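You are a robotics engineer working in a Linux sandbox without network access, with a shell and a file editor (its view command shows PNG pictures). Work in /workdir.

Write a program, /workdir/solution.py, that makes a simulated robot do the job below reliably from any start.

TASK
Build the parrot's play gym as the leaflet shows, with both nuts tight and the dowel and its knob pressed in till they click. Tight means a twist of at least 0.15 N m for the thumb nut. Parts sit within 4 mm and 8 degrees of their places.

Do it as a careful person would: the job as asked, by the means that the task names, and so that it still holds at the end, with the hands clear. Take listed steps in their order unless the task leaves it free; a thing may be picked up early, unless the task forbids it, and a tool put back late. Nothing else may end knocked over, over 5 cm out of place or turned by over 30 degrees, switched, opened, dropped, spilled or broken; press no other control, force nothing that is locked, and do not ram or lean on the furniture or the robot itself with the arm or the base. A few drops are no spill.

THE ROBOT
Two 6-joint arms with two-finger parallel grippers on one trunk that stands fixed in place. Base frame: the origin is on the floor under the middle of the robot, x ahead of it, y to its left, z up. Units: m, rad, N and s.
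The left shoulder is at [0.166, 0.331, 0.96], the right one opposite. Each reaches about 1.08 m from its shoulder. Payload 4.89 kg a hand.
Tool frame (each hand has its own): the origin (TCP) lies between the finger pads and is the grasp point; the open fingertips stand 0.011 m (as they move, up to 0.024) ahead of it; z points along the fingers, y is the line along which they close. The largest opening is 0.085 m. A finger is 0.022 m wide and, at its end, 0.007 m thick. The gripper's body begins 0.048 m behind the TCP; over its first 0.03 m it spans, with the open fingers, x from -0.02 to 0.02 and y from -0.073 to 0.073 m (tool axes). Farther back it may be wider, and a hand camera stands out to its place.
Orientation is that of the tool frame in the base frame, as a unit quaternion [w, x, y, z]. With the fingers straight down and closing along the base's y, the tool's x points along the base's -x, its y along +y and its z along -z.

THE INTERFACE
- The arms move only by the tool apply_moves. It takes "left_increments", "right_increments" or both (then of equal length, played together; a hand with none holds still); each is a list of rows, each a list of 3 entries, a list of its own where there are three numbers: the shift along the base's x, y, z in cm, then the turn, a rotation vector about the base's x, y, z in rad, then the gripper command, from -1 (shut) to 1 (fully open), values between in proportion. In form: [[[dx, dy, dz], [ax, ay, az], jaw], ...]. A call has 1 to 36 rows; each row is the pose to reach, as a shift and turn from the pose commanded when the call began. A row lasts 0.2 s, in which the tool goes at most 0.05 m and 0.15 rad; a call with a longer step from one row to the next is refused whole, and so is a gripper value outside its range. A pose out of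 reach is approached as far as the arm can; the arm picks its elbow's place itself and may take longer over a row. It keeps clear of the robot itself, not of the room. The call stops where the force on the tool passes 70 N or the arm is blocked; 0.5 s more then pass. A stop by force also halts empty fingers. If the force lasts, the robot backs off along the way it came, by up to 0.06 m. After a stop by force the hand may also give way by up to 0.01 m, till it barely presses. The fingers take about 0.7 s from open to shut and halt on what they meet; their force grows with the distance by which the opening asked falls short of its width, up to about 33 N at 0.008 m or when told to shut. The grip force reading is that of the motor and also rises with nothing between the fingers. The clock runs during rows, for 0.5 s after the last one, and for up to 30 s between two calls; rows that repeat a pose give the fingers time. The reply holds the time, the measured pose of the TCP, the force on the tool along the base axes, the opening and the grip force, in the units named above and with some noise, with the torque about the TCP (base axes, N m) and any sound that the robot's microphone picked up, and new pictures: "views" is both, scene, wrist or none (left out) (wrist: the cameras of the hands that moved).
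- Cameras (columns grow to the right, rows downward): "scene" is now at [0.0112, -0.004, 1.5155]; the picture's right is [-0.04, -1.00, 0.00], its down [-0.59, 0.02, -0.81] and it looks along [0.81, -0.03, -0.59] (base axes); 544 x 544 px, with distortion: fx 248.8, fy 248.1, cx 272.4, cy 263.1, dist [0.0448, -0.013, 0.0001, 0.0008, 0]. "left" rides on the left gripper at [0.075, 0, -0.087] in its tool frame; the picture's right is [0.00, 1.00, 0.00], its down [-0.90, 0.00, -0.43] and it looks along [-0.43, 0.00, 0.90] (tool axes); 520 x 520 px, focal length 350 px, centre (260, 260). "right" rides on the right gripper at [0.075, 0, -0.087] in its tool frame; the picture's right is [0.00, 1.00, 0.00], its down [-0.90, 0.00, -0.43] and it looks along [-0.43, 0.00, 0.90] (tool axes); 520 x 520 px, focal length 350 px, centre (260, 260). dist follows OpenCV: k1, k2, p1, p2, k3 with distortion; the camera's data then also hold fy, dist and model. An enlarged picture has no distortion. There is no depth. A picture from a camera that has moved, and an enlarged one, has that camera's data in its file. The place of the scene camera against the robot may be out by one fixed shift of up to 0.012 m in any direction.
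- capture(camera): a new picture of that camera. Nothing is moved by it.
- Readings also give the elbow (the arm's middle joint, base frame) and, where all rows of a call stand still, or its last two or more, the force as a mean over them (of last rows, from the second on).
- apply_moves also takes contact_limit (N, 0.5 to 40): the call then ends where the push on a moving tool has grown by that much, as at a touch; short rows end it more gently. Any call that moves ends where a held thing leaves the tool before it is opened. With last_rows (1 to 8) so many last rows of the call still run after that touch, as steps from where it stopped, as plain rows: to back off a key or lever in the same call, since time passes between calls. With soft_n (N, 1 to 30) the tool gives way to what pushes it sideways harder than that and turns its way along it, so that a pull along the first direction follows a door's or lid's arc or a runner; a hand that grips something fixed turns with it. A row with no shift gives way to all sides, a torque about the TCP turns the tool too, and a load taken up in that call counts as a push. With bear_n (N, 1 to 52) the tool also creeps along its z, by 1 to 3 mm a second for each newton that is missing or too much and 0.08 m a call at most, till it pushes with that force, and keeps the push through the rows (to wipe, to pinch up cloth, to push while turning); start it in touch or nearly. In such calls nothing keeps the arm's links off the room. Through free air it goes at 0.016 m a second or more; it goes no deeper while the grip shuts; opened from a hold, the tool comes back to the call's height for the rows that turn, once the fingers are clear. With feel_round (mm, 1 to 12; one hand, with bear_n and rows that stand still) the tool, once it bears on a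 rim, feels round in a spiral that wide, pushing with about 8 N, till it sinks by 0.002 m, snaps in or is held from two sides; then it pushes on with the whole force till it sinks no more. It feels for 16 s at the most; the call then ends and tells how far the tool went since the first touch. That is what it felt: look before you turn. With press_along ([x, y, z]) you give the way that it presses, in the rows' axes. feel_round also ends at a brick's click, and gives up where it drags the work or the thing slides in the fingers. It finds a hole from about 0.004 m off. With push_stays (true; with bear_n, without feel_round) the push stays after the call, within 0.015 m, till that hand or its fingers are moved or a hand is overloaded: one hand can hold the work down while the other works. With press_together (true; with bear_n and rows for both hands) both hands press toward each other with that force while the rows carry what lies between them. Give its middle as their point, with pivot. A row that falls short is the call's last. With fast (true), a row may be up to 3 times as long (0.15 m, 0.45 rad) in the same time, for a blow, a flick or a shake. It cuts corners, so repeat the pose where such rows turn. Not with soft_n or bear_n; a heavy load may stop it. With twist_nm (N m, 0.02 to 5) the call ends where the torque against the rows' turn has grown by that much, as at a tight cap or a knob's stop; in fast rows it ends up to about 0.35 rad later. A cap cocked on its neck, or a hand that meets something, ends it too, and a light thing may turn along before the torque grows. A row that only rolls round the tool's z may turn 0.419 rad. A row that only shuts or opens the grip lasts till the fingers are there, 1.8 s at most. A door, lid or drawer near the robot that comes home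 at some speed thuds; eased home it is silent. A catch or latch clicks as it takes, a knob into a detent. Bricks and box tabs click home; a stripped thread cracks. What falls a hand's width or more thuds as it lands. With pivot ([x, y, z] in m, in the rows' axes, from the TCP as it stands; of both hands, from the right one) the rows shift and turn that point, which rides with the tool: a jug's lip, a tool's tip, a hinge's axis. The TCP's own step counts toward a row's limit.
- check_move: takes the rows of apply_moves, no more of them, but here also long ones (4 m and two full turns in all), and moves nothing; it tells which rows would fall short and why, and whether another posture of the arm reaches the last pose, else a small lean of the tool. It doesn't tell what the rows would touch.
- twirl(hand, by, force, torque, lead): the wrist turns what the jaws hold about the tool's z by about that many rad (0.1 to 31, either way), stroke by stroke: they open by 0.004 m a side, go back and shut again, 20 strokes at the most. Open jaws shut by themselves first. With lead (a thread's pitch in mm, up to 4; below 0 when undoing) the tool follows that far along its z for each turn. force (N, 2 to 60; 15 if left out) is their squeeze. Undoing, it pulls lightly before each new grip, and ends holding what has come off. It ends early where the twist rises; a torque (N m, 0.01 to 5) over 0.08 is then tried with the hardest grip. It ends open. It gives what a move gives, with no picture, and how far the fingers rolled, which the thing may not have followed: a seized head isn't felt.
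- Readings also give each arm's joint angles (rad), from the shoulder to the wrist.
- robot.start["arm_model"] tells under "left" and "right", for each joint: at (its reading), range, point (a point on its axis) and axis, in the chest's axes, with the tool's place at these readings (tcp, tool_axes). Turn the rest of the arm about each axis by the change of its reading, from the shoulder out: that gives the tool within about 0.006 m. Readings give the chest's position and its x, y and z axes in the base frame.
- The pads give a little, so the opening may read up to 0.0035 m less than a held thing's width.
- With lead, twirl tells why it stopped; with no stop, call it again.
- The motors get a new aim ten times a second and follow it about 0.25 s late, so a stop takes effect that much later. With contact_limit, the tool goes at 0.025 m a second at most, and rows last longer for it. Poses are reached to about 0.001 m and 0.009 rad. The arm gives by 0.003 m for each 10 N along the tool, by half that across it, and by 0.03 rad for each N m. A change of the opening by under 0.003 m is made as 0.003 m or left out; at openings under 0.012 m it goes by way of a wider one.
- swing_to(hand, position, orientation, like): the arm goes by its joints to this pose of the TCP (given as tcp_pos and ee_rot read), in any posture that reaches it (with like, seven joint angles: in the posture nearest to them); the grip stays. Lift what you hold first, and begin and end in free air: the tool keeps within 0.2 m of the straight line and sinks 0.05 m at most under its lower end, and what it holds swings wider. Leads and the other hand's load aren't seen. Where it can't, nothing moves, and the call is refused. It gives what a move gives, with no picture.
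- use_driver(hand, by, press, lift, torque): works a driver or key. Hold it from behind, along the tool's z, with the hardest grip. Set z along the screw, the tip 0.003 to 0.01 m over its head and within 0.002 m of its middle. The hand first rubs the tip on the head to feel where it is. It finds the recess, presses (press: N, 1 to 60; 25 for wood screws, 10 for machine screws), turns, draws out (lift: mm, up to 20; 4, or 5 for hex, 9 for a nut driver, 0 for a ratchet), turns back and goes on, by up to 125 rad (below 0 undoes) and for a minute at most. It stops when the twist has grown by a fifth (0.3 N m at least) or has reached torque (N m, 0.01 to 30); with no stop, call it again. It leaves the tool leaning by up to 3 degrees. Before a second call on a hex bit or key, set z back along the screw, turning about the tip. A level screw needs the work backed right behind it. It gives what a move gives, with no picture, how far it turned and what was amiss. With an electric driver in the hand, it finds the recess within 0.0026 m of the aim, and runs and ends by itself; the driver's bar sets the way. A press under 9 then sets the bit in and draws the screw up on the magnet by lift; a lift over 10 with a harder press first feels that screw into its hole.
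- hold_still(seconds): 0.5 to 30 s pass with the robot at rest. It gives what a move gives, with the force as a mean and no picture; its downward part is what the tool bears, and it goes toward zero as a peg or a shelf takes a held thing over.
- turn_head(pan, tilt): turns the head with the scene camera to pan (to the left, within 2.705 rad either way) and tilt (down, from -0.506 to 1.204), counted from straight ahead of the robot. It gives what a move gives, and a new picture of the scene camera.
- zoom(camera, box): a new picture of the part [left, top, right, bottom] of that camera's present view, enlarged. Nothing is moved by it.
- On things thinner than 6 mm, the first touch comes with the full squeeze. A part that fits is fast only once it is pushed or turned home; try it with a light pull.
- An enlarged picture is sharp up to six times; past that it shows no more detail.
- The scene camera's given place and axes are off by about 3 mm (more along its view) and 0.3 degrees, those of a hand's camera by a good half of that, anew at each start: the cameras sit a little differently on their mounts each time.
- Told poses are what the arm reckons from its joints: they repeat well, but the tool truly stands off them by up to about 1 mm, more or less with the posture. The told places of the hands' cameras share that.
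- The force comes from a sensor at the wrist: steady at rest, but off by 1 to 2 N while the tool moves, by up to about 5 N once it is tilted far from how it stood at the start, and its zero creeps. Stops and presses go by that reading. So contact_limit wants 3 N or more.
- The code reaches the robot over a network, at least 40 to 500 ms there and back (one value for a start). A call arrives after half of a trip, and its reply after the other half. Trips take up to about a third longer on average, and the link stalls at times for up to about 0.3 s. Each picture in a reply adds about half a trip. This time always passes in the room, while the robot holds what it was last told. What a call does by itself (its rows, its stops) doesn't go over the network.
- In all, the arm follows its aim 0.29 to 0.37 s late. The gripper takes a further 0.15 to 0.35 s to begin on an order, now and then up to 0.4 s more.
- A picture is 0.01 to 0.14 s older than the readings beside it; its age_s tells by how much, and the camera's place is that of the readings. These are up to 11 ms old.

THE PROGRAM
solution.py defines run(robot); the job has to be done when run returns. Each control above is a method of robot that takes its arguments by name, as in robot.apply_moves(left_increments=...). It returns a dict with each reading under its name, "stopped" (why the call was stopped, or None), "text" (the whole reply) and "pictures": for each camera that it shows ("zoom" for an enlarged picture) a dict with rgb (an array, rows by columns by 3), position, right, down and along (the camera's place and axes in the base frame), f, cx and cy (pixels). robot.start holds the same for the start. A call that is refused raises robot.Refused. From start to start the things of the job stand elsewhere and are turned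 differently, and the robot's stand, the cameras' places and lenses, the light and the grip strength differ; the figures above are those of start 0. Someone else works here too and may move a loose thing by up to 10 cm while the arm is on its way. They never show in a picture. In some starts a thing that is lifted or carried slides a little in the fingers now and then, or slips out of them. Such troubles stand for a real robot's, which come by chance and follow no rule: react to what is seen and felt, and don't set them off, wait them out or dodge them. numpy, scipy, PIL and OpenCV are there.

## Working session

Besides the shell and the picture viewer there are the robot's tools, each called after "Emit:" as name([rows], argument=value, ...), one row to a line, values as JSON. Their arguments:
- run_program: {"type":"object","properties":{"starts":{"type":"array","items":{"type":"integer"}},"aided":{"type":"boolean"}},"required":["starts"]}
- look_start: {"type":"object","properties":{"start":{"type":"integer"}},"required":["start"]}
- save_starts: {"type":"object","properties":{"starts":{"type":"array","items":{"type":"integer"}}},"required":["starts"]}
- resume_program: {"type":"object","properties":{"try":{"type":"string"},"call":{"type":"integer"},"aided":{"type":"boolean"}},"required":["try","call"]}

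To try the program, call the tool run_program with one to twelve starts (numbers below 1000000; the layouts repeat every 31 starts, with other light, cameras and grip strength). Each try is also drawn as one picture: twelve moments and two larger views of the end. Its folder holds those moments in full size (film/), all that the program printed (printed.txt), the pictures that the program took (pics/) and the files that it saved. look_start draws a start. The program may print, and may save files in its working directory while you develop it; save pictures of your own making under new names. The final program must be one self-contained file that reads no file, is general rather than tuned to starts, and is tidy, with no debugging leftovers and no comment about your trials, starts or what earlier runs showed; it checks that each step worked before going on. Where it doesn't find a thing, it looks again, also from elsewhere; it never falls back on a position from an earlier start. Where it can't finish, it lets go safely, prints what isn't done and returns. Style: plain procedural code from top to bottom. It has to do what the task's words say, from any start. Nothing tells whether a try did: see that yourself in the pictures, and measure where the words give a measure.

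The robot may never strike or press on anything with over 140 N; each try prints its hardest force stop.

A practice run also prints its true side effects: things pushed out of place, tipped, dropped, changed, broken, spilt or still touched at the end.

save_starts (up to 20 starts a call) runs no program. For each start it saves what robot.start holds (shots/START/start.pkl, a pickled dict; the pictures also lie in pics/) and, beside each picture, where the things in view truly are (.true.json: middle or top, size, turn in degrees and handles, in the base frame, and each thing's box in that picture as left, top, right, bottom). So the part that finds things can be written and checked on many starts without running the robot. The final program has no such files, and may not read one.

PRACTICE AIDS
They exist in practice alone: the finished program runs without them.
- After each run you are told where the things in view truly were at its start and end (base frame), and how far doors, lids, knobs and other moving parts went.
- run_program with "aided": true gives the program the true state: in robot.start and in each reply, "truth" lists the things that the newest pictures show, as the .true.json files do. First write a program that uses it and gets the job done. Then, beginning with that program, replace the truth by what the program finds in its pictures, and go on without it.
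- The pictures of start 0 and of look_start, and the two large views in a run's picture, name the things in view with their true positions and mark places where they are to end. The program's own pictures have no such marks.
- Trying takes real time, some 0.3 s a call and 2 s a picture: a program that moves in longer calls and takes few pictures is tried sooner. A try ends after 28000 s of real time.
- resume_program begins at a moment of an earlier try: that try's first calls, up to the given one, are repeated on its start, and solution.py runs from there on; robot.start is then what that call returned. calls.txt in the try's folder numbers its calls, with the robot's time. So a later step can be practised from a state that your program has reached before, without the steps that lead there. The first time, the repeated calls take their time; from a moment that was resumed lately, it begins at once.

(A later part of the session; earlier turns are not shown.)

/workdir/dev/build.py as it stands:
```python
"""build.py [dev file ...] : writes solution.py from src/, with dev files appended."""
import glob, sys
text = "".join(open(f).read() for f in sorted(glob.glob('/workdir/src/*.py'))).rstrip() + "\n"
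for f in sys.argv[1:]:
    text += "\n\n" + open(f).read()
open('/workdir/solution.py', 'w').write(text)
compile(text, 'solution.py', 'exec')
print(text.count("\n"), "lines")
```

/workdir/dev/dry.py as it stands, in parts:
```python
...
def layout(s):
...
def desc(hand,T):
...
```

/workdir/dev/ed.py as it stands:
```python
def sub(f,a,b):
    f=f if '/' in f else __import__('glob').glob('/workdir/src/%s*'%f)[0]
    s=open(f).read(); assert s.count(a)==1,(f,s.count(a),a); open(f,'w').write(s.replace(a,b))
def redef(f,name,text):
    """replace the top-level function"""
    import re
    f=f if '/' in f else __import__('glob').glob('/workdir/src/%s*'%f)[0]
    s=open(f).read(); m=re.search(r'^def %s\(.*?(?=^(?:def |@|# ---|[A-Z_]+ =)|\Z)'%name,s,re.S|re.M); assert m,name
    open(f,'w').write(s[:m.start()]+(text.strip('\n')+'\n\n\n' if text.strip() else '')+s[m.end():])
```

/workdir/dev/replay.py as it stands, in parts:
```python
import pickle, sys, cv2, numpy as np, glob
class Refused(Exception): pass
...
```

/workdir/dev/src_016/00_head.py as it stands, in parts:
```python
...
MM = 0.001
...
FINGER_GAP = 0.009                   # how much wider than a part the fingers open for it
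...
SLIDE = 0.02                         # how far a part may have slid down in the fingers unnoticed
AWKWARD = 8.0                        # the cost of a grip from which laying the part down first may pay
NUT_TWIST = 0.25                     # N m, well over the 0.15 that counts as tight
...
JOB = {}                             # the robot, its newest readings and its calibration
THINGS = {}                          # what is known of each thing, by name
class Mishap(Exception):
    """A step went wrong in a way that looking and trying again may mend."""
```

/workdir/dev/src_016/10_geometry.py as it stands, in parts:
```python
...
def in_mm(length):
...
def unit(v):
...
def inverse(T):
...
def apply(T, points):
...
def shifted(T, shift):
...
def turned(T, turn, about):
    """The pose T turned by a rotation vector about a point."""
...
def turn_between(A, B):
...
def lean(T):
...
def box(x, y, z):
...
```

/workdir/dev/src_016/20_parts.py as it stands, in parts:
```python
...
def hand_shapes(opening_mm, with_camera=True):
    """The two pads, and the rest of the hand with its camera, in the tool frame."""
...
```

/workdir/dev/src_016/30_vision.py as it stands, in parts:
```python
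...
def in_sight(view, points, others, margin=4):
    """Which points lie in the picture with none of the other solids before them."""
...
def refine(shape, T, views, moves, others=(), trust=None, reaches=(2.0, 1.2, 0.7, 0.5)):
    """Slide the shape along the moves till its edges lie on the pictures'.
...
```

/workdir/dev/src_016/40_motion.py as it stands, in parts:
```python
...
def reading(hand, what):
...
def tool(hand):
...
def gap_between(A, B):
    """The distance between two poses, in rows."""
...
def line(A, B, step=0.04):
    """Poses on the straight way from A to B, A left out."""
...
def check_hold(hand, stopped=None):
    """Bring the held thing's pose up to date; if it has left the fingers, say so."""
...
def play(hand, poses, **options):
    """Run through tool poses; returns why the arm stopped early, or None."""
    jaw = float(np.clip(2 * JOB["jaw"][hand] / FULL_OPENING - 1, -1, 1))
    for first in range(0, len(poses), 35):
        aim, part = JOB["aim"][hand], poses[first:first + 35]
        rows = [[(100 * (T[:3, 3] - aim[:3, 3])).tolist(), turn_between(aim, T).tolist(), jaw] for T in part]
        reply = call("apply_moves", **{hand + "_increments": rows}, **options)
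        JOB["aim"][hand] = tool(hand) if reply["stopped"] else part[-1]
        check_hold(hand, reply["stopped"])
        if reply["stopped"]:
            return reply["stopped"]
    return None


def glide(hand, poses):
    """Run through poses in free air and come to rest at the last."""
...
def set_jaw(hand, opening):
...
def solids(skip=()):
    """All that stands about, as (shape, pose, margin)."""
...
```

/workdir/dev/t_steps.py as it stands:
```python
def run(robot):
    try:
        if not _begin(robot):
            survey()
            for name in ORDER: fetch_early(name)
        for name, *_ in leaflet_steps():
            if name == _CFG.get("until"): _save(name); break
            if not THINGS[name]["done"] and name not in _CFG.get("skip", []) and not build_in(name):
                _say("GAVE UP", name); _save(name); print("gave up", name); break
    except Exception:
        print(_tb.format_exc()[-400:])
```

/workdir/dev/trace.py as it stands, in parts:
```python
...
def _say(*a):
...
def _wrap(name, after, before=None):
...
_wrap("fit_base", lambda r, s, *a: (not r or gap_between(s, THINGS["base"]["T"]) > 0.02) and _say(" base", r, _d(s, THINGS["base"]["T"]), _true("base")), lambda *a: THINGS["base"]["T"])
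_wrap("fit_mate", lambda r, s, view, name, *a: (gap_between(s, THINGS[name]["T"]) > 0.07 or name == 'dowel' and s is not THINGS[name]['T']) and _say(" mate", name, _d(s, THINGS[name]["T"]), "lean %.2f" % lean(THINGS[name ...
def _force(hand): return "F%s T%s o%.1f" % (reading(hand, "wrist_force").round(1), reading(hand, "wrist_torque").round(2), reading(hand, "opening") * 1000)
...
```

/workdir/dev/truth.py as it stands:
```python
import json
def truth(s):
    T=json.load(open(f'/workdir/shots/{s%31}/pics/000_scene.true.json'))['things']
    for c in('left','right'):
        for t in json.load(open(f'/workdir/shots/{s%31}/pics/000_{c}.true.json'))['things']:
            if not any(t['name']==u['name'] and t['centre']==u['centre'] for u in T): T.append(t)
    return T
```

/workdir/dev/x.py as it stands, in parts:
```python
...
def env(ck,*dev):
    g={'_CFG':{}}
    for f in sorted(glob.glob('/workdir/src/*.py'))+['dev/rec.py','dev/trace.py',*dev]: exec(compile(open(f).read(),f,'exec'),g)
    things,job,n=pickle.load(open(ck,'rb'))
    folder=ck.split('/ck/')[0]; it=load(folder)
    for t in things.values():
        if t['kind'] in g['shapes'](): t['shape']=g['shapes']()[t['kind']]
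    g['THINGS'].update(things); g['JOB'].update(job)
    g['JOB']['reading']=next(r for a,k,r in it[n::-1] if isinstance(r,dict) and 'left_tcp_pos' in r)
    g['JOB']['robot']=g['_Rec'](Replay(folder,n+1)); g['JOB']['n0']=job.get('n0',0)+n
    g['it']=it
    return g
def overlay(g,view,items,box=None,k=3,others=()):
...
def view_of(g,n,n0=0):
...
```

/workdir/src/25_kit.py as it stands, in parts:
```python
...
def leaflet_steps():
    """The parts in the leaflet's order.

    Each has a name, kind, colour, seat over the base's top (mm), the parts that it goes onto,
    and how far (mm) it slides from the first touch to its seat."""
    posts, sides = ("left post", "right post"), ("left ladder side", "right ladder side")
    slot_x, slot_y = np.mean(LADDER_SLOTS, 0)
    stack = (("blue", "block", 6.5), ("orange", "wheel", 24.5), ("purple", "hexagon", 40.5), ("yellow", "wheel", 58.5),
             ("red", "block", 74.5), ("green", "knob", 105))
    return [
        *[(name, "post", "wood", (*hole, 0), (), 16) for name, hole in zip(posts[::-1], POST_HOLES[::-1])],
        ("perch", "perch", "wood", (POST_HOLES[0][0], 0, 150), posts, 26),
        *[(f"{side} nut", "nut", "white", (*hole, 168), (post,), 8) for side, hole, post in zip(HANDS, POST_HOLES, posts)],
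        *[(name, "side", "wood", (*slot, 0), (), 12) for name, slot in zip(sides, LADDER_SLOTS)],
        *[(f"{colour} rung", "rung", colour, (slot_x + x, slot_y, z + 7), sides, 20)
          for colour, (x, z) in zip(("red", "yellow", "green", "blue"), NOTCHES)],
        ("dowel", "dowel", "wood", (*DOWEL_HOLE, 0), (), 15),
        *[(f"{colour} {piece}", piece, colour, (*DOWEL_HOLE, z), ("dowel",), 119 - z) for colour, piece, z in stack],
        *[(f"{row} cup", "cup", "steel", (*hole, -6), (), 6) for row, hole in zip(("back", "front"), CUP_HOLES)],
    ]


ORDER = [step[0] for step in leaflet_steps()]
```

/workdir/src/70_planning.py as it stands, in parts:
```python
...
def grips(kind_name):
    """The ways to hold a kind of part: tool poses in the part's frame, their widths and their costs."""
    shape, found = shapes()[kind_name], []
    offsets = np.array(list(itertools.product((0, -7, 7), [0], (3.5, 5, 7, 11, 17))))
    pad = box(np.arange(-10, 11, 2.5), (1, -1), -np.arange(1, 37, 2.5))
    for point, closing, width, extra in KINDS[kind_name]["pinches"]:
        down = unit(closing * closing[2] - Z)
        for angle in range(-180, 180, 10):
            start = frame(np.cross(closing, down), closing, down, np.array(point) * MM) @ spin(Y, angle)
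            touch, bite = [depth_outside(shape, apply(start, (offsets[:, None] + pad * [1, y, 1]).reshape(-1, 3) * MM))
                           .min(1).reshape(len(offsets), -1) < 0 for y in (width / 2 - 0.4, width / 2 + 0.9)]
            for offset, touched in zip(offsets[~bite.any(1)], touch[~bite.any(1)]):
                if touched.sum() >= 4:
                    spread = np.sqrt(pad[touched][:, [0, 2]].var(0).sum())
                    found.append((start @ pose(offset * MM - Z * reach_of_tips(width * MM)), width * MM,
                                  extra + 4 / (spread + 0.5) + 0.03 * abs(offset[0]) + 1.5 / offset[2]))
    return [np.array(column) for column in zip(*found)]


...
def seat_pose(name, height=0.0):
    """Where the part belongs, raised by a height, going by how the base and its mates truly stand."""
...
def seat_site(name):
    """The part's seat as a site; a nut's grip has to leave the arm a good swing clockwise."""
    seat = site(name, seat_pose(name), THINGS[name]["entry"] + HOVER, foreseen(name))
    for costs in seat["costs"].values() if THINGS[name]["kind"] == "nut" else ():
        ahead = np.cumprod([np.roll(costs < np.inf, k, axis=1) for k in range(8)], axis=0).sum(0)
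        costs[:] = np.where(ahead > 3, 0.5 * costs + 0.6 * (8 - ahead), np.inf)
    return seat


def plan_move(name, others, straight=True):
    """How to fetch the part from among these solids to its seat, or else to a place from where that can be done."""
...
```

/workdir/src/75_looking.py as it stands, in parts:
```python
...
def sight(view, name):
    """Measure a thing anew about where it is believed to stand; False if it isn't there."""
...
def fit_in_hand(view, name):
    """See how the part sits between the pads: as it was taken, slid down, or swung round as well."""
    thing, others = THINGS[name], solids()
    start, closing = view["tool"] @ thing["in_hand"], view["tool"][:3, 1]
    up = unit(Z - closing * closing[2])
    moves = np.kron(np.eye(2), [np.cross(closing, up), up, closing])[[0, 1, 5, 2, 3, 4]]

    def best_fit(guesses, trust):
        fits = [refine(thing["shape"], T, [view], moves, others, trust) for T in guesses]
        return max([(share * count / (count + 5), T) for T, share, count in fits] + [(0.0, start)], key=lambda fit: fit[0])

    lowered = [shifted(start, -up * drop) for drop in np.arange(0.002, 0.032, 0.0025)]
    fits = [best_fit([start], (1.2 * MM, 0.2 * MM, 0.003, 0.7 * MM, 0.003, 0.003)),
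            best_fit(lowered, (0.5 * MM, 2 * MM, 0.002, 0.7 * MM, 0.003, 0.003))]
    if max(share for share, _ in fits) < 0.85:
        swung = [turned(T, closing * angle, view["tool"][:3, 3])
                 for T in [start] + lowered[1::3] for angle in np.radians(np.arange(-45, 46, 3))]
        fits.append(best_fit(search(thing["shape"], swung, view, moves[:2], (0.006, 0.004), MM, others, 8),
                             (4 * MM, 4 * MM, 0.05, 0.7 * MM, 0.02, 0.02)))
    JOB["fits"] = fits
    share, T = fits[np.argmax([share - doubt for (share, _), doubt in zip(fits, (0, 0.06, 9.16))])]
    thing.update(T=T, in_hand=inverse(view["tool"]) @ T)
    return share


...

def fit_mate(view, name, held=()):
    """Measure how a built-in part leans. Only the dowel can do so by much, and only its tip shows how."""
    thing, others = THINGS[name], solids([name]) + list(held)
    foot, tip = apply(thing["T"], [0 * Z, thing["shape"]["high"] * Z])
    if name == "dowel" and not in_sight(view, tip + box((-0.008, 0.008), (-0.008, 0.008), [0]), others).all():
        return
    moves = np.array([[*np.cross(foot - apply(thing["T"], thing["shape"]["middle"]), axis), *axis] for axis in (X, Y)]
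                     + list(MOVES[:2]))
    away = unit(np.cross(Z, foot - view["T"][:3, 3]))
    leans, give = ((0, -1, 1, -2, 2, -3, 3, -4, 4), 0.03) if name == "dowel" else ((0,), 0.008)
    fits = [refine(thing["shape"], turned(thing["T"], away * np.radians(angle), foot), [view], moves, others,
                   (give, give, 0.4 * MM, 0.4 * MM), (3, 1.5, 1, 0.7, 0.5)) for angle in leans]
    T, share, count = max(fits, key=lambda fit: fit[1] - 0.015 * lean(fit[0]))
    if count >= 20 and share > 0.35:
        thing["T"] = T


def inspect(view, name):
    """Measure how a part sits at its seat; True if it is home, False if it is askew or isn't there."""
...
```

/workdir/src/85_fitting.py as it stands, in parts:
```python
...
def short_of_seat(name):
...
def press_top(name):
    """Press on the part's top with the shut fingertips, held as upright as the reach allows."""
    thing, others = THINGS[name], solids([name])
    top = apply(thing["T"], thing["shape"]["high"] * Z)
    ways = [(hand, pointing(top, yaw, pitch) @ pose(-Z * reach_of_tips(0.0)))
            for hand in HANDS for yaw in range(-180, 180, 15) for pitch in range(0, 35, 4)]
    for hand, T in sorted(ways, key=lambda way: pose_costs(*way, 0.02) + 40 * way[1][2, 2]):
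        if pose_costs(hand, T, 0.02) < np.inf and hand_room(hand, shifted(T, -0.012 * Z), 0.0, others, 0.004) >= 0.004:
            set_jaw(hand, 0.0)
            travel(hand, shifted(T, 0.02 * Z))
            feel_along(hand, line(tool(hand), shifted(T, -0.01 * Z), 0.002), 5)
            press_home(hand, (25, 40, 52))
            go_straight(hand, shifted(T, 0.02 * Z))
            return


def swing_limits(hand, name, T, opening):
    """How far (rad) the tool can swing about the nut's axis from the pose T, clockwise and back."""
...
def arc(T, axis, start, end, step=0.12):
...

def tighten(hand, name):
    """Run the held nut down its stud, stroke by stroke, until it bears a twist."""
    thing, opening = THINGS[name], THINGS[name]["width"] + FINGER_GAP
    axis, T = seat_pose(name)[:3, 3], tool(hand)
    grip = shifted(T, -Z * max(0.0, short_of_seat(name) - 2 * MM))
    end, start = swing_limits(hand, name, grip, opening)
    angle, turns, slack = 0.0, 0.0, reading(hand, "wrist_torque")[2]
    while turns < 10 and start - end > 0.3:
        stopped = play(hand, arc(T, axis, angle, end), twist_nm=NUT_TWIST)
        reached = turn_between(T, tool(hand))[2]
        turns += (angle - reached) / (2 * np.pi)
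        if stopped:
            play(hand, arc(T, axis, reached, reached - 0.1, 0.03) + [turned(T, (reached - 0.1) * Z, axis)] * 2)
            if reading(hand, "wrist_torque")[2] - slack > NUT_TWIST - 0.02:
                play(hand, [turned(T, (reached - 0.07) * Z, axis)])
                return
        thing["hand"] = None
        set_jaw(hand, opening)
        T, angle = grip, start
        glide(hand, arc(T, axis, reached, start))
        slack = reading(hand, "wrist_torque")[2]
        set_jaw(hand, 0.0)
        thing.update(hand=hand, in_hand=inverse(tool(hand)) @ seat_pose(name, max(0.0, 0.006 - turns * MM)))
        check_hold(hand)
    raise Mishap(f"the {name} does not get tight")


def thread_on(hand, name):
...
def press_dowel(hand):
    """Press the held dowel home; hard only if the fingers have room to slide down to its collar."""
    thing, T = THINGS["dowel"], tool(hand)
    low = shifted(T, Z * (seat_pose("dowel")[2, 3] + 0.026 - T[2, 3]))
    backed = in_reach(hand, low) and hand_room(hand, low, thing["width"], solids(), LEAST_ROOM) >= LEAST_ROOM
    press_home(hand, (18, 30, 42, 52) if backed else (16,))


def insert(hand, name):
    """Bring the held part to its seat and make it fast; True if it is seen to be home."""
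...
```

View /workdir/dev/a.png

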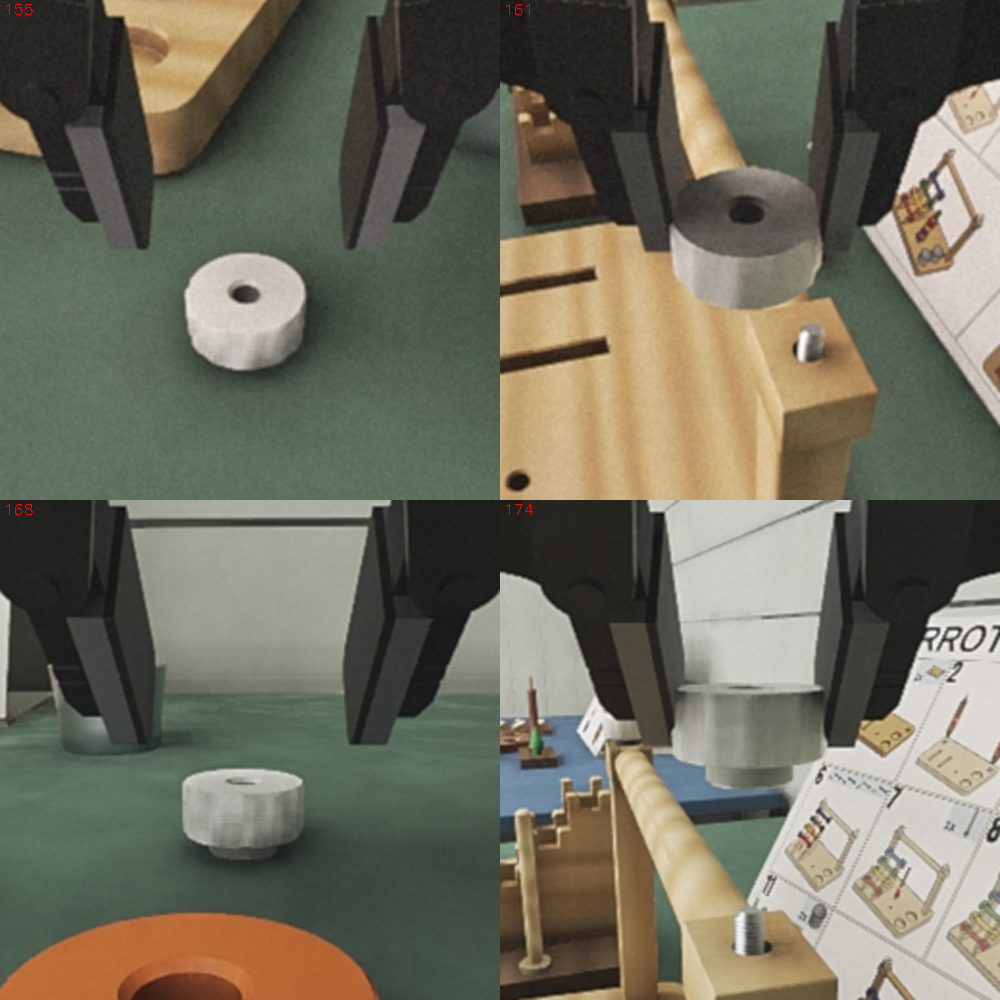

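```bash
cd /workdir && cat > /tmp/q.py <<'E'
import sys; sys.path.insert(0,'dev')
from x import *
ims=[]
for s,ck,ns,nh,hand in ((1,152,155,161,'right'),(3,165,168,174,'right')):
    g=env(f'runs/017_start{s}/ck/{ck}.pkl'); globals().update(g); name='right nut'; th=THINGS[name]
    v=view_of(g,ns); T0=th['T'].copy(); sight(v,name); T1=th['T']
    ims.append(cv2.resize(overlay(g,v,[(th['shape'],T1)],(205,200,110,110),4),(400,400)))
    it=g['it']; JOB['reading']=it[nh-3][2]; print([ (n,it[n][0],round(it[n][2].get(hand+'_opening',0),4)) for n in range(ns,nh)])
    th.update(in_hand=inverse(tool(hand))@T1,hand=hand)
    print('grip',th['in_hand'][:3,3]*1000)
    v=view_of(g,nh); start=v['tool']@th['in_hand']; fit_in_hand(v,name)
    ims.append(cv2.resize(overlay(g,v,[(th['shape'],start)],(205,165,110,110),4),(400,400)))
    ims.append(cv2.resize(overlay(g,v,[(th['shape'],JOB['fits'][2][1])],(205,165,110,110),4),(400,400)))
cv2.imwrite('dev/a.png',np.vstack([np.hstack(ims[:3]),np.hstack(ims[3:])]))
E
python /tmp/q.py
```

```text
[152 426s]  sight right nut True d(-0.3 1.1 0.0 | 0.0 0.0 0.0) true?
[(155, 'capture', 0), (156, 'apply_moves', 0.0373), (157, 'apply_moves', 0.0373), (158, 'apply_moves', 0.0259), (159, 'apply_moves', 0.0259), (160, 'apply_moves', 0.0259)]
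grip [10.6417  0.6562 29.0985]
[152 437s]  in hand 0.15 0.64 0.90 d(-0.0 -0.1 -2.1 | 0.0 0.0 -0.0) true? ALT d(-0.6 -4.0 0.8 | -2.4 0.6 -0.0)
[165 454s]  sight right nut True d(1.6 0.4 0.0 | 0.0 0.0 0.0) true?
[(168, 'capture', 0), (169, 'apply_moves', 0.0373), (170, 'apply_moves', 0.0373), (171, 'apply_moves', 0.0272), (172, 'apply_moves', 0.0272), (173, 'apply_moves', 0.0272)]
grip [14.8854  0.234  25.9117]
[165 466s]  in hand 0.42 0.75 0.80 d(0.1 -0.0 -0.7 | 0.0 0.0 0.0) true? 
```

View /workdir/dev/a.png

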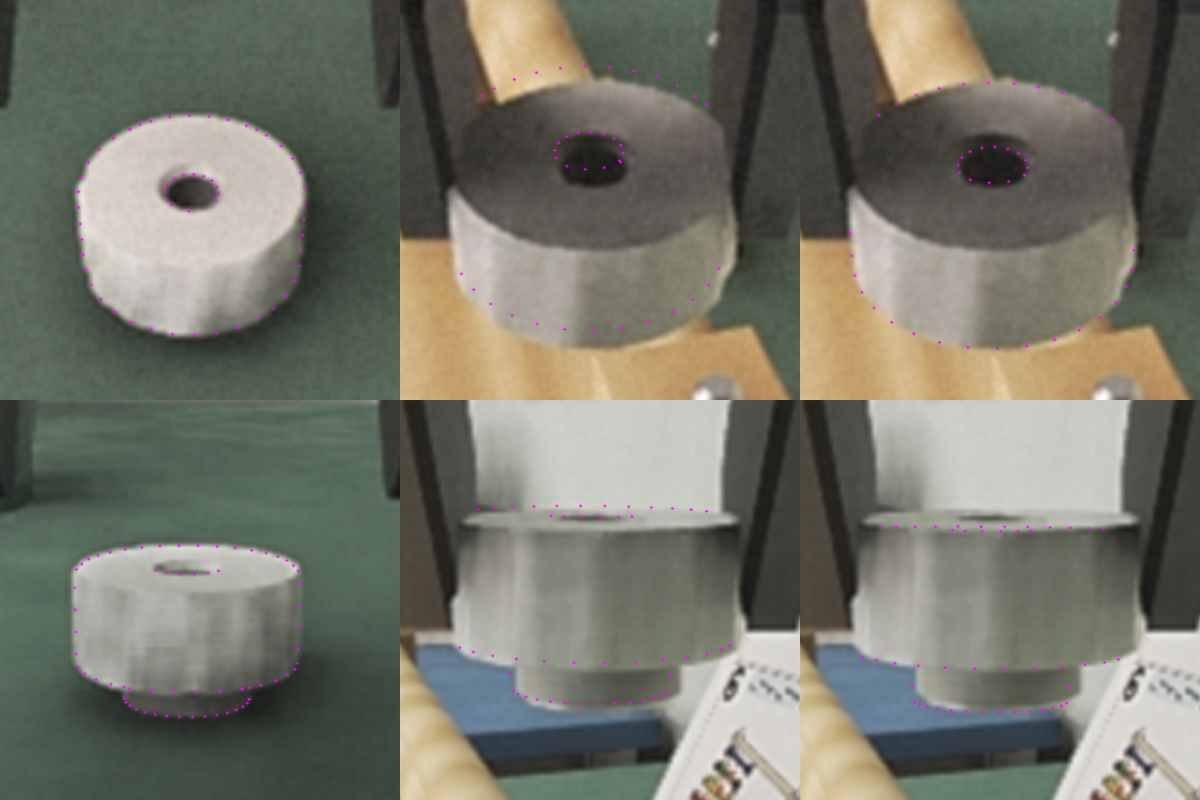

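```bash
cd /workdir && python - <<'E'
import sys; sys.path.insert(0,'/workdir/dev')
from ed import *
sub('00','AWKWARD = 8.0','AWKWARD = 6.0')
sub('25','(*hole, -6), (), 6) for row','(*hole, -9), (), 9) for row')
sub('70','''    offsets = np.array(list(itertools.product((0, -7, 7), [0], (3.5, 5, 7, 11, 17))))
''','''    aside = 2 if kind_name == "nut" else 7           # a nut's knurled rim creeps off the edge of a pad
    offsets = np.array(list(itertools.product((0, -aside, aside), [0], (3.5, 5, 7, 11, 17))))
''')
sub('70','0.5 * costs + 0.6 * (8 - ahead)','costs + 0.25 * (8 - ahead)')
sub('75','(0, 0.06, 9.16)','(0, 0.06, 0.17)')
redef('75','fit_mate','''
def fit_mate(view, name, held=()):
    """Measure how a built-in part leans. Only the dowel can do so by much, and only its tip shows how."""
    thing, others = THINGS[name], solids([name]) + list(held)
    foot, tip = apply(thing["T"], [0 * Z, thing["shape"]["high"] * Z])
    if name == "dowel" and not in_sight(view, tip + box((-0.008, 0.008), (-0.008, 0.008), [0]), others).all():
        return
    across = unit(np.cross(Z, foot - view["T"][:3, 3]))
    moves = np.array([[*np.cross(foot - apply(thing["T"], thing["shape"]["middle"]), axis), *axis]
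                      for axis in (across, np.cross(across, Z))] + [[*across, 0, 0, 0]])
    leans, give = ((0, -2, 2, -3, 3, -4, 4), 0.03) if name == "dowel" else ((0,), 0.008)
    upright = seat_pose(name) if name == "dowel" else thing["T"]
    fits = [refine(thing["shape"], turned(upright, across * np.radians(angle), foot), [view], moves, others,
                   (0.0007, give, 0.4 * MM), (3, 1.5, 1, 0.7, 0.5)) for angle in leans]
    T, share, count = max(fits, key=lambda fit: fit[1] - 0.015 * lean(fit[0]))
    if count >= 20 and share > 0.35:
        thing["T"] = T
''')
sub('40','''    for first in range(0, len(poses), 35):
''','''    if gap_between(JOB["aim"][hand], poses[0]) > 1.1:
        poses = line(JOB["aim"][hand], poses[0]) + poses[1:]
    for first in range(0, len(poses), 35):
''')
redef('85','tighten','''
def tighten(hand, name):
    """Run the held nut down its stud, stroke by stroke, until it bears a twist; ends with the fingers open."""
    thing, opening = THINGS[name], THINGS[name]["width"] + FINGER_GAP
    axis, T = seat_pose(name)[:3, 3], tool(hand)
    grip = shifted(T, -Z * max(0.0, short_of_seat(name) - 2 * MM))
    end, start = swing_limits(hand, name, grip, opening)
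    angle, turns = 0.0, 0.0
    while turns < 10 and start - end > 0.3:
        stopped = play(hand, arc(T, axis, angle, end), twist_nm=NUT_TWIST)
        reached = turn_between(T, tool(hand))[2]
        if stopped:
            reached -= 0.1
            play(hand, arc(T, axis, reached + 0.1, reached, 0.03) + [turned(T, reached * Z, axis)] * 2)
        twist = reading(hand, "wrist_torque")[2]
        turns += (angle - reached) / (2 * np.pi) + 0.02
        thing.update(hand=None, T=seat_pose(name, max(0.0, thing["stop"] - turns * MM)))
        set_jaw(hand, opening)
        if stopped and twist - reading(hand, "wrist_torque")[2] > NUT_TWIST - 0.03:
            return
        T, angle = grip, start
        glide(hand, arc(T, axis, reached, start))
        set_jaw(hand, 0.0)
        thing.update(hand=hand, in_hand=inverse(tool(hand)) @ thing["T"])
        check_hold(hand)
    raise Mishap(f"the {name} does not get tight")
''')
sub('85','''    low = shifted(T, Z * (seat_pose("dowel")[2, 3] + 0.026 - T[2, 3]))
''','''    fingertips = apply(T, hand_shapes(in_mm(thing["width"]))[0]["cloud"])[:, 2].min()
    low = shifted(T, Z * (seat_pose("dowel")[2, 3] + 0.004 - fingertips))
''')
sub('85','''    thing, others = THINGS[name], solids([name])
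    top =''','''    thing, others = THINGS[name], solids([name, *THINGS[name]["mates"]])
    top =''')
s=open('dev/trace.py').read()
s+='''
def _sj(r, s, hand, opening):
    if s is not None: _say("  twist drop %.2f" % (s - reading(hand, "wrist_torque")[2]))
_wrap("set_jaw", _sj, lambda hand, opening: reading(hand, "wrist_torque")[2] if JOB.pop("twisted", None) and opening > 0 else None)
_play0 = play
def play(hand, poses, **k):
    r = _play0(hand, poses, **k)
    if r and "twist_nm" in k: JOB["twisted"] = True
    return r
'''
open('dev/trace.py','w').write(s)
E
grep -n "def arc" -A3 src/85_fitting.py
cat > /tmp/q.py <<'E'
import sys; sys.path.insert(0,'dev')
from dry import *
for st in map(int,sys.argv[1:]):
    layout(st); out=[]
    for n in ORDER[:3]: THINGS[n].update(T=seat_pose(n),on='base',done=True)
    for n in ORDER[3:5]:
        for k in range(2):
            p=plan_move(n,solids([n]))
            if p is None: out.append('FAIL'); break
            THINGS[n]['T']=p['target']['T']
            if p['final']:
                e,s=swing_limits(p['hand'],n,shifted(p['leave'],Z*0.002),0.036); out.append('%s c%.1f %s swing %.0f'%(p['hand'],p['cost'],desc(p['hand'],p['leave']),np.degrees(s-e))); break
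            out.append('stage')
        THINGS[n].update(T=seat_pose(n),on='base',done=True)
    print(st,out)
E
export OMP_NUM_THREADS=1 OPENBLAS_NUM_THREADS=1; (python /tmp/q.py 0 1 2 3 4 5 6 7 8 9 > /tmp/d1.txt &); python /tmp/q.py 10 11 12 13 14 15 16 17 18 19; sleep 8; cat /tmp/d1.txt
```

```text
61:def arc(T, axis, start, end, step=0.12):
62-    return [turned(T, angle * Z, axis) for angle in np.linspace(start, end, int(abs(end - start) / step) + 2)[1:]]
63-
64-
10 ['stage', 'left c2.5 t10 a13 undr s0.764 swing 158', 'right c3.2 t20 a73 undr s0.776 swing 131']
11 ['left c3.1 t20 a45 undr s0.766 swing 138', 'right c4.1 t20 a30 undr s0.772 swing 83']
12 ['stage', 'left c2.3 t0 a0 undr s0.793 swing 234', 'right c4.7 t30 a63 undr s0.775 swing 96']
13 ['stage', 'left c2.5 t10 a17 undr s0.769 swing 148', 'right c4.2 t20 a32 undr s0.776 swing 79']
14 ['stage', 'left c3.4 t20 a31 undr s0.777 swing 117', 'right c4.8 t30 a46 undr s0.764 swing 96']
15 ['stage', 'left c3.0 t10 a15 undr s0.781 swing 113', 'right c3.7 t20 a45 undr s0.767 swing 103']
16 ['stage', 'left c3.6 t20 a5 undr s0.768 swing 100', 'right c2.7 t10 a50 undr s0.770 swing 141']
17 ['stage', 'left c4.1 t30 a15 undr s0.767 swing 110', 'right c3.3 t20 a60 undr s0.765 swing 138']
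18 ['right c5.6 t30 a52 undr s0.791 swing 48', 'right c3.5 t20 a52 undr s0.769 swing 117']
19 ['left c3.2 t20 a34 undr s0.771 swing 131', 'right c4.6 t30 a49 undr s0.765 swing 96']
0 ['stage', 'left c3.7 t20 a15 undr s0.766 swing 110', 'right c4.8 t30 a45 undr s0.766 swing 89']
1 ['stage', 'left c2.5 t10 a16 undr s0.769 swing 148', 'right c3.7 t20 a46 undr s0.766 swing 107']
2 ['stage', 'left c4.3 t30 a8 undr s0.767 swing 96', 'right c3.1 t20 a68 undr s0.773 swing 131']
3 ['stage', 'left c3.4 t20 a41 undr s0.786 swing 117', 'right c4.7 t30 a56 undr s0.777 swing 89']
4 ['stage', 'left c2.5 t10 a9 undr s0.753 swing 179', 'right c4.7 t30 a54 undr s0.776 swing 86']
5 ['stage', 'left c2.7 t10 a15 undr s0.775 swing 134', 'right c2.6 t10 a45 undr s0.757 swing 172']
6 ['stage', 'left c3.2 t20 a29 undr s0.760 swing 141', 'right c3.3 t20 a59 undr s0.763 swing 127']
7 ['left c3.6 t20 a12 undr s0.767 swing 107', 'right c4.3 t30 a57 undr s0.765 swing 107']
8 ['left c3.2 t20 a32 undr s0.772 swing 127', 'right c4.3 t30 a62 undr s0.770 swing 110']
9 ['left c4.7 t30 a31 undr s0.760 swing 124', 'right c5.4 t30 a46 undr s0.787 swing 62']
```

```bash
cd /workdir && python - <<'E'
import sys; sys.path.insert(0,'/workdir/dev')
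from ed import *
sub('85','''    while turns < 10 and start - end > 0.3:
''','''    for _ in range(int(10 * 2 * np.pi / (start - end)) if start - end > 0.3 else 0):
''')
sub('85',' / (2 * np.pi) + 0.02',' / (2 * np.pi)')
E
python dev/build.py dev/rec.py dev/trace.py dev/t_steps.py
```

```text
2024 lines
```

Emit:
run_program(starts=[1,2,3,4,6,8], aided=true)

```text
start 1: the program ran to its end; ended at 450 s after 166 calls; force stops 0; side effects: none; picture: runs/018_start1/film.png
truly, at the start (base frame, m): play gym base middle [0.847, 0.06, 0.752], turned -89.0 degrees; perch post middle [0.847, 0.433, 0.841], turned -89.0 degrees; perch post middle [0.922, 0.434, 0.841], turned -89.0 degrees; long perch middle [0.694, 0.045, 0.749], turned -84.0 degrees; ladder side middle [0.883, 0.378, 0.814], turned -89.0 degrees; ladder side middle [0.884, 0.324, 0.814], turned -89.0 degrees; red rung middle [0.717, 0.32, 0.749], turned 82.0 degrees; yellow rung middle [1.001, 0.221, 0.749], turned -78.0 degrees; green rung middle [0.855, 0.504, 0.749], turned 3.0 degrees; blue rung middle [0.677, 0.494, 0.749], turned 96.0 degrees; blue chew block middle [0.796, -0.262, 0.749], turned 8.0 degrees; orange chew wheel middle [0.647, -0.276, 0.748], turned 28.0 degrees; purple chew block middle [0.77, -0.358, 0.749], turned 63.0 degrees; yellow chew wheel middle [0.939, -0.337, 0.748], turned -140.0 degrees; red chew block middle [1.035, -0.285, 0.749], turned -12.0 degrees; feed cup middle [0.818, -0.195, 0.758], turned 157.0 degrees
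truly, at the end (base frame, m): play gym base middle [0.85, 0.055, 0.752], turned -89.0 degrees; perch post middle [0.921, -0.079, 0.845], turned -89.0 degrees; perch post middle [0.916, 0.191, 0.845], turned -91.0 degrees; long perch middle [0.92, 0.056, 0.924], turned -89.0 degrees; ladder side middle [0.883, 0.378, 0.814], turned -89.0 degrees; ladder side middle [0.884, 0.324, 0.814], turned -89.0 degrees; red rung middle [0.717, 0.32, 0.749], turned 82.0 degrees; yellow rung middle [0.676, -0.2, 0.749], turned -180.0 degrees; green rung middle [0.855, 0.504, 0.749], turned 3.0 degrees; blue rung middle [0.677, 0.494, 0.749], turned 96.0 degrees; blue chew block middle [0.796, -0.262, 0.749], turned 8.0 degrees; orange chew wheel middle [0.647, -0.276, 0.748], turned 28.0 degrees; purple chew block middle [0.77, -0.358, 0.749], turned 63.0 degrees; yellow chew wheel middle [0.939, -0.337, 0.748], turned -140.0 degrees; red chew block middle [1.035, -0.285, 0.749], turned -12.0 degrees; feed cup middle [0.818, -0.195, 0.758], turned 157.0 degrees
there is no grip that brings the left nut to its place
there is no grip that brings the left nut to its place
there is no grip that brings the left nut to its place
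there is no grip that brings the left nut to its place
gave up left nut

start 2: the program ran to its end; ended at 1461 s after 546 calls; force stops 0; side effects: gym chew0 is still touched; picture: runs/018_start2/film.png
truly, at the start (base frame, m): play gym base middle [0.878, -0.036, 0.752], turned -97.0 degrees; perch post middle [0.911, 0.339, 0.841], turned -98.0 degrees; perch post middle [0.985, 0.328, 0.841], turned -98.0 degrees; long perch middle [0.658, -0.034, 0.749], turned -97.0 degrees; ladder side middle [0.938, 0.279, 0.814], turned -98.0 degrees; ladder side middle [0.93, 0.225, 0.814], turned -98.0 degrees; red rung middle [0.676, 0.149, 0.749], turned -6.0 degrees; yellow rung middle [0.771, 0.385, 0.749], turned -176.0 degrees; green rung middle [0.72, 0.211, 0.749], turned -19.0 degrees; blue rung middle [0.713, 0.267, 0.749], turned 179.0 degrees; blue chew block middle [0.836, -0.405, 0.749], turned -176.0 degrees; orange chew wheel middle [0.813, -0.306, 0.748], turned -88.0 degrees; purple chew block middle [0.662, -0.437, 0.749], turned 13.0 degrees; yellow chew wheel middle [0.701, -0.246, 0.748], turned 147.0 degrees; red chew block middle [0.652, -0.31, 0.749], turned -40.0 degrees; feed cup middle [0.952, -0.275, 0.758], turned 119.0 degrees
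truly, at the end (base frame, m): play gym base middle [0.878, -0.036, 0.752], turned -98.0 degrees; perch post middle [0.927, -0.179, 0.844], turned -99.0 degrees; perch post middle [0.963, 0.088, 0.844], turned -99.0 degrees; long perch middle [0.945, -0.045, 0.924], turned -98.0 degrees; ladder side middle [0.865, 0.075, 0.817], turned -98.0 degrees; ladder side middle [0.856, 0.009, 0.817], turned -98.0 degrees; red rung middle [0.814, 0.048, 0.798], turned -98.0 degrees; yellow rung middle [0.845, 0.044, 0.824], turned 82.0 degrees; green rung middle [0.877, 0.04, 0.85], turned -98.0 degrees; blue rung middle [0.909, 0.035, 0.876], turned 82.0 degrees; blue chew block middle [0.833, -0.08, 0.896], turned -97.0 degrees; orange chew wheel middle [0.813, -0.306, 0.748], turned -88.0 degrees; purple chew block middle [0.662, -0.437, 0.749], turned 13.0 degrees; yellow chew wheel middle [0.701, -0.246, 0.748], turned 147.0 degrees; red chew block middle [0.652, -0.31, 0.749], turned -40.0 degrees; feed cup middle [0.952, -0.275, 0.758], turned 119.0 degrees
the blue block does not go in
the blue block does not go in
the blue block does not go in
the blue block does not go in
gave up blue block

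start 3: the program ran to its end; ended at 195 s after 88 calls; force stops 0; side effects: none; picture: runs/018_start3/film.png
truly, at the start (base frame, m): play gym base middle [0.884, 0.118, 0.752], turned -94.0 degrees; perch post middle [0.865, 0.478, 0.841], turned -90.0 degrees; perch post middle [0.94, 0.478, 0.841], turned -90.0 degrees; long perch middle [0.734, 0.125, 0.749], turned -88.0 degrees; ladder side middle [0.9, 0.422, 0.814], turned -90.0 degrees; ladder side middle [0.9, 0.368, 0.814], turned -90.0 degrees; red rung middle [0.794, 0.422, 0.749], turned -89.0 degrees; yellow rung middle [0.651, 0.249, 0.749], turned -78.0 degrees; green rung middle [0.709, 0.496, 0.749], turned 94.0 degrees; blue rung middle [0.972, 0.577, 0.749], turned -175.0 degrees; blue chew block middle [0.692, -0.274, 0.749], turned 67.0 degrees; orange chew wheel middle [0.794, -0.254, 0.748], turned 154.0 degrees; purple chew block middle [0.913, -0.359, 0.749], turned 151.0 degrees; yellow chew wheel middle [0.657, -0.148, 0.748], turned -100.0 degrees; red chew block middle [0.64, 0.028, 0.749], turned 63.0 degrees; feed cup middle [0.816, -0.159, 0.758], turned 34.0 degrees
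truly, at the end (base frame, m): play gym base middle [0.908, 0.099, 0.752], turned -93.0 degrees; perch post middle [0.865, 0.478, 0.841], turned -90.0 degrees; perch post middle [0.94, 0.478, 0.841], turned -90.0 degrees; long perch middle [0.734, 0.125, 0.749], turned -88.0 degrees; ladder side middle [0.9, 0.422, 0.814], turned -90.0 degrees; ladder side middle [0.9, 0.368, 0.814], turned -90.0 degrees; red rung middle [0.794, 0.422, 0.749], turned -89.0 degrees; yellow rung middle [0.651, 0.249, 0.749], turned -78.0 degrees; green rung middle [0.709, 0.496, 0.749], turned 94.0 degrees; blue rung middle [0.972, 0.577, 0.749], turned -175.0 degrees; blue chew block middle [0.692, -0.274, 0.749], turned 67.0 degrees; orange chew wheel middle [0.794, -0.254, 0.748], turned 154.0 degrees; purple chew block middle [0.913, -0.359, 0.749], turned 151.0 degrees; yellow chew wheel middle [0.657, -0.148, 0.748], turned -100.0 degrees; red chew block middle [0.64, 0.028, 0.749], turned 63.0 degrees; feed cup middle [0.816, -0.159, 0.758], turned 34.0 degrees
the fingers did not get hold of the right post
gave up right post

start 4: the program ran to its end; ended at 242 s after 83 calls; force stops 0; side effects: none; picture: runs/018_start4/film.png
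truly, at the start (base frame, m): play gym base middle [0.861, 0.086, 0.752], turned -81.0 degrees; perch post middle [0.861, 0.464, 0.841], turned -100.0 degrees; perch post middle [0.935, 0.451, 0.841], turned -100.0 degrees; long perch middle [0.692, 0.164, 0.749], turned -89.0 degrees; ladder side middle [0.886, 0.403, 0.814], turned -100.0 degrees; ladder side middle [0.877, 0.349, 0.814], turned -100.0 degrees; red rung middle [0.645, 0.376, 0.749], turned -96.0 degrees; yellow rung middle [0.745, 0.383, 0.749], turned -81.0 degrees; green rung middle [0.719, 0.491, 0.749], turned 6.0 degrees; blue rung middle [0.744, 0.581, 0.749], turned 165.0 degrees; blue chew block middle [0.846, -0.129, 0.749], turned 1.0 degrees; orange chew wheel middle [0.648, -0.305, 0.748], turned 78.0 degrees; purple chew block middle [0.764, -0.402, 0.749], turned -16.0 degrees; yellow chew wheel middle [0.662, -0.123, 0.748], turned -123.0 degrees; red chew block middle [1.089, -0.324, 0.749], turned -42.0 degrees; feed cup middle [1.063, -0.133, 0.758], turned 20.0 degrees
truly, at the end (base frame, m): play gym base middle [0.86, 0.086, 0.752], turned -81.0 degrees; perch post middle [0.947, -0.037, 0.844], turned -82.0 degrees; perch post middle [0.907, 0.23, 0.844], turned -82.0 degrees; long perch middle [0.723, 0.159, 0.749], turned -84.0 degrees; ladder side middle [0.886, 0.403, 0.814], turned -100.0 degrees; ladder side middle [0.877, 0.349, 0.814], turned -100.0 degrees; red rung middle [0.645, 0.376, 0.749], turned -96.0 degrees; yellow rung middle [0.745, 0.383, 0.749], turned -81.0 degrees; green rung middle [0.719, 0.491, 0.749], turned 6.0 degrees; blue rung middle [0.744, 0.581, 0.749], turned 165.0 degrees; blue chew block middle [0.846, -0.129, 0.749], turned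 1.0 degrees; orange chew wheel middle [0.648, -0.305, 0.748], turned 78.0 degrees; purple chew block middle [0.764, -0.402, 0.749], turned -16.0 degrees; yellow chew wheel middle [0.662, -0.123, 0.748], turned -123.0 degrees; red chew block middle [1.089, -0.324, 0.749], turned -42.0 degrees; feed cup middle [1.063, -0.133, 0.758], turned 20.0 degrees
the perch has slipped out of the fingers
there is no grip that brings the perch to its place
there is no grip that brings the perch to its place
there is no grip that brings the perch to its place
gave up perch

start 6: the program ran to its end; ended at 1393 s after 520 calls; force stops 0; side effects: none; picture: runs/018_start6/film.png
truly, at the start (base frame, m): play gym base middle [0.849, 0.026, 0.752], turned -91.0 degrees; perch post middle [0.839, 0.418, 0.841], turned -85.0 degrees; perch post middle [0.914, 0.425, 0.841], turned -85.0 degrees; long perch middle [0.664, 0.057, 0.749], turned -93.0 degrees; ladder side middle [0.878, 0.365, 0.814], turned -85.0 degrees; ladder side middle [0.883, 0.312, 0.814], turned -85.0 degrees; red rung middle [0.65, 0.301, 0.749], turned -79.0 degrees; yellow rung middle [0.799, 0.524, 0.749], turned -4.0 degrees; green rung middle [0.737, 0.364, 0.749], turned 130.0 degrees; blue rung middle [0.693, 0.457, 0.749], turned 3.0 degrees; blue chew block middle [0.88, -0.326, 0.749], turned -104.0 degrees; orange chew wheel middle [0.81, -0.231, 0.748], turned -12.0 degrees; purple chew block middle [0.702, -0.3, 0.749], turned 104.0 degrees; yellow chew wheel middle [0.654, -0.205, 0.748], turned -2.0 degrees; red chew block middle [0.679, -0.137, 0.749], turned -58.0 degrees; feed cup middle [1.009, -0.093, 0.758], turned -134.0 degrees
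truly, at the end (base frame, m): play gym base middle [0.848, 0.026, 0.752], turned -91.0 degrees; perch post middle [0.914, -0.11, 0.844], turned -92.0 degrees; perch post middle [0.918, 0.16, 0.844], turned -92.0 degrees; long perch middle [0.917, 0.025, 0.924], turned -91.0 degrees; ladder side middle [0.823, 0.135, 0.817], turned -91.0 degrees; ladder side middle [0.822, 0.068, 0.817], turned -91.0 degrees; red rung middle [0.774, 0.102, 0.798], turned -91.0 degrees; yellow rung middle [0.806, 0.102, 0.824], turned -91.0 degrees; green rung middle [0.839, 0.101, 0.85], turned 89.0 degrees; blue rung middle [0.87, 0.101, 0.876], turned -91.0 degrees; blue chew block middle [0.808, -0.012, 0.78], turned -1.0 degrees; orange chew wheel middle [0.808, -0.011, 0.797], turned -25.0 degrees; purple chew block middle [0.807, -0.011, 0.814], turned 89.0 degrees; yellow chew wheel middle [0.808, -0.011, 0.831], turned -9.0 degrees; red chew block middle [0.808, -0.011, 0.848], turned -91.0 degrees; feed cup middle [0.785, -0.091, 0.774], turned -121.0 degrees

start 8: the program ran to its end; ended at 179 s after 69 calls; force stops 0; side effects: none; picture: runs/018_start8/film.png
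truly, at the start (base frame, m): play gym base middle [0.874, 0.046, 0.752], turned -88.0 degrees; perch post middle [0.88, 0.448, 0.841], turned -91.0 degrees; perch post middle [0.955, 0.446, 0.841], turned -91.0 degrees; long perch middle [0.717, 0.121, 0.749], turned -89.0 degrees; ladder side middle [0.914, 0.391, 0.814], turned -91.0 degrees; ladder side middle [0.912, 0.337, 0.814], turned -91.0 degrees; red rung middle [0.755, 0.524, 0.749], turned 50.0 degrees; yellow rung middle [0.773, 0.368, 0.749], turned 128.0 degrees; green rung middle [1.041, 0.324, 0.749], turned -64.0 degrees; blue rung middle [0.673, 0.433, 0.749], turned 96.0 degrees; blue chew block middle [1.035, -0.13, 0.749], turned 123.0 degrees; orange chew wheel middle [0.666, -0.217, 0.748], turned -18.0 degrees; purple chew block middle [0.656, -0.145, 0.749], turned -73.0 degrees; yellow chew wheel middle [0.745, -0.232, 0.748], turned 66.0 degrees; red chew block middle [1.029, -0.196, 0.749], turned 137.0 degrees; feed cup middle [0.852, -0.211, 0.758], turned 106.0 degrees
truly, at the end (base frame, m): play gym base middle [0.874, 0.046, 0.752], turned -88.0 degrees; perch post middle [0.918, -0.035, 0.776], turned -158.0 degrees; perch post middle [0.955, 0.446, 0.841], turned -91.0 degrees; long perch middle [0.717, 0.121, 0.749], turned -89.0 degrees; ladder side middle [0.914, 0.391, 0.814], turned -91.0 degrees; ladder side middle [0.912, 0.337, 0.814], turned -91.0 degrees; red rung middle [0.755, 0.524, 0.749], turned 50.0 degrees; yellow rung middle [0.773, 0.368, 0.749], turned 128.0 degrees; green rung middle [1.041, 0.324, 0.749], turned -64.0 degrees; blue rung middle [0.673, 0.433, 0.749], turned 96.0 degrees; blue chew block middle [1.035, -0.13, 0.749], turned 123.0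 degrees; orange chew wheel middle [0.666, -0.217, 0.748], turned -18.0 degrees; purple chew block middle [0.656, -0.145, 0.749], turned -73.0 degrees; yellow chew wheel middle [0.745, -0.232, 0.748], turned 66.0 degrees; red chew block middle [1.029, -0.196, 0.749], turned 137.0 degrees; feed cup middle [0.852, -0.211, 0.758], turned 106.0 degrees
the right post has slipped out of the fingers
the fingers did not get hold of the right post
the fingers did not get hold of the right post
the fingers did not get hold of the right post
gave up right post
```

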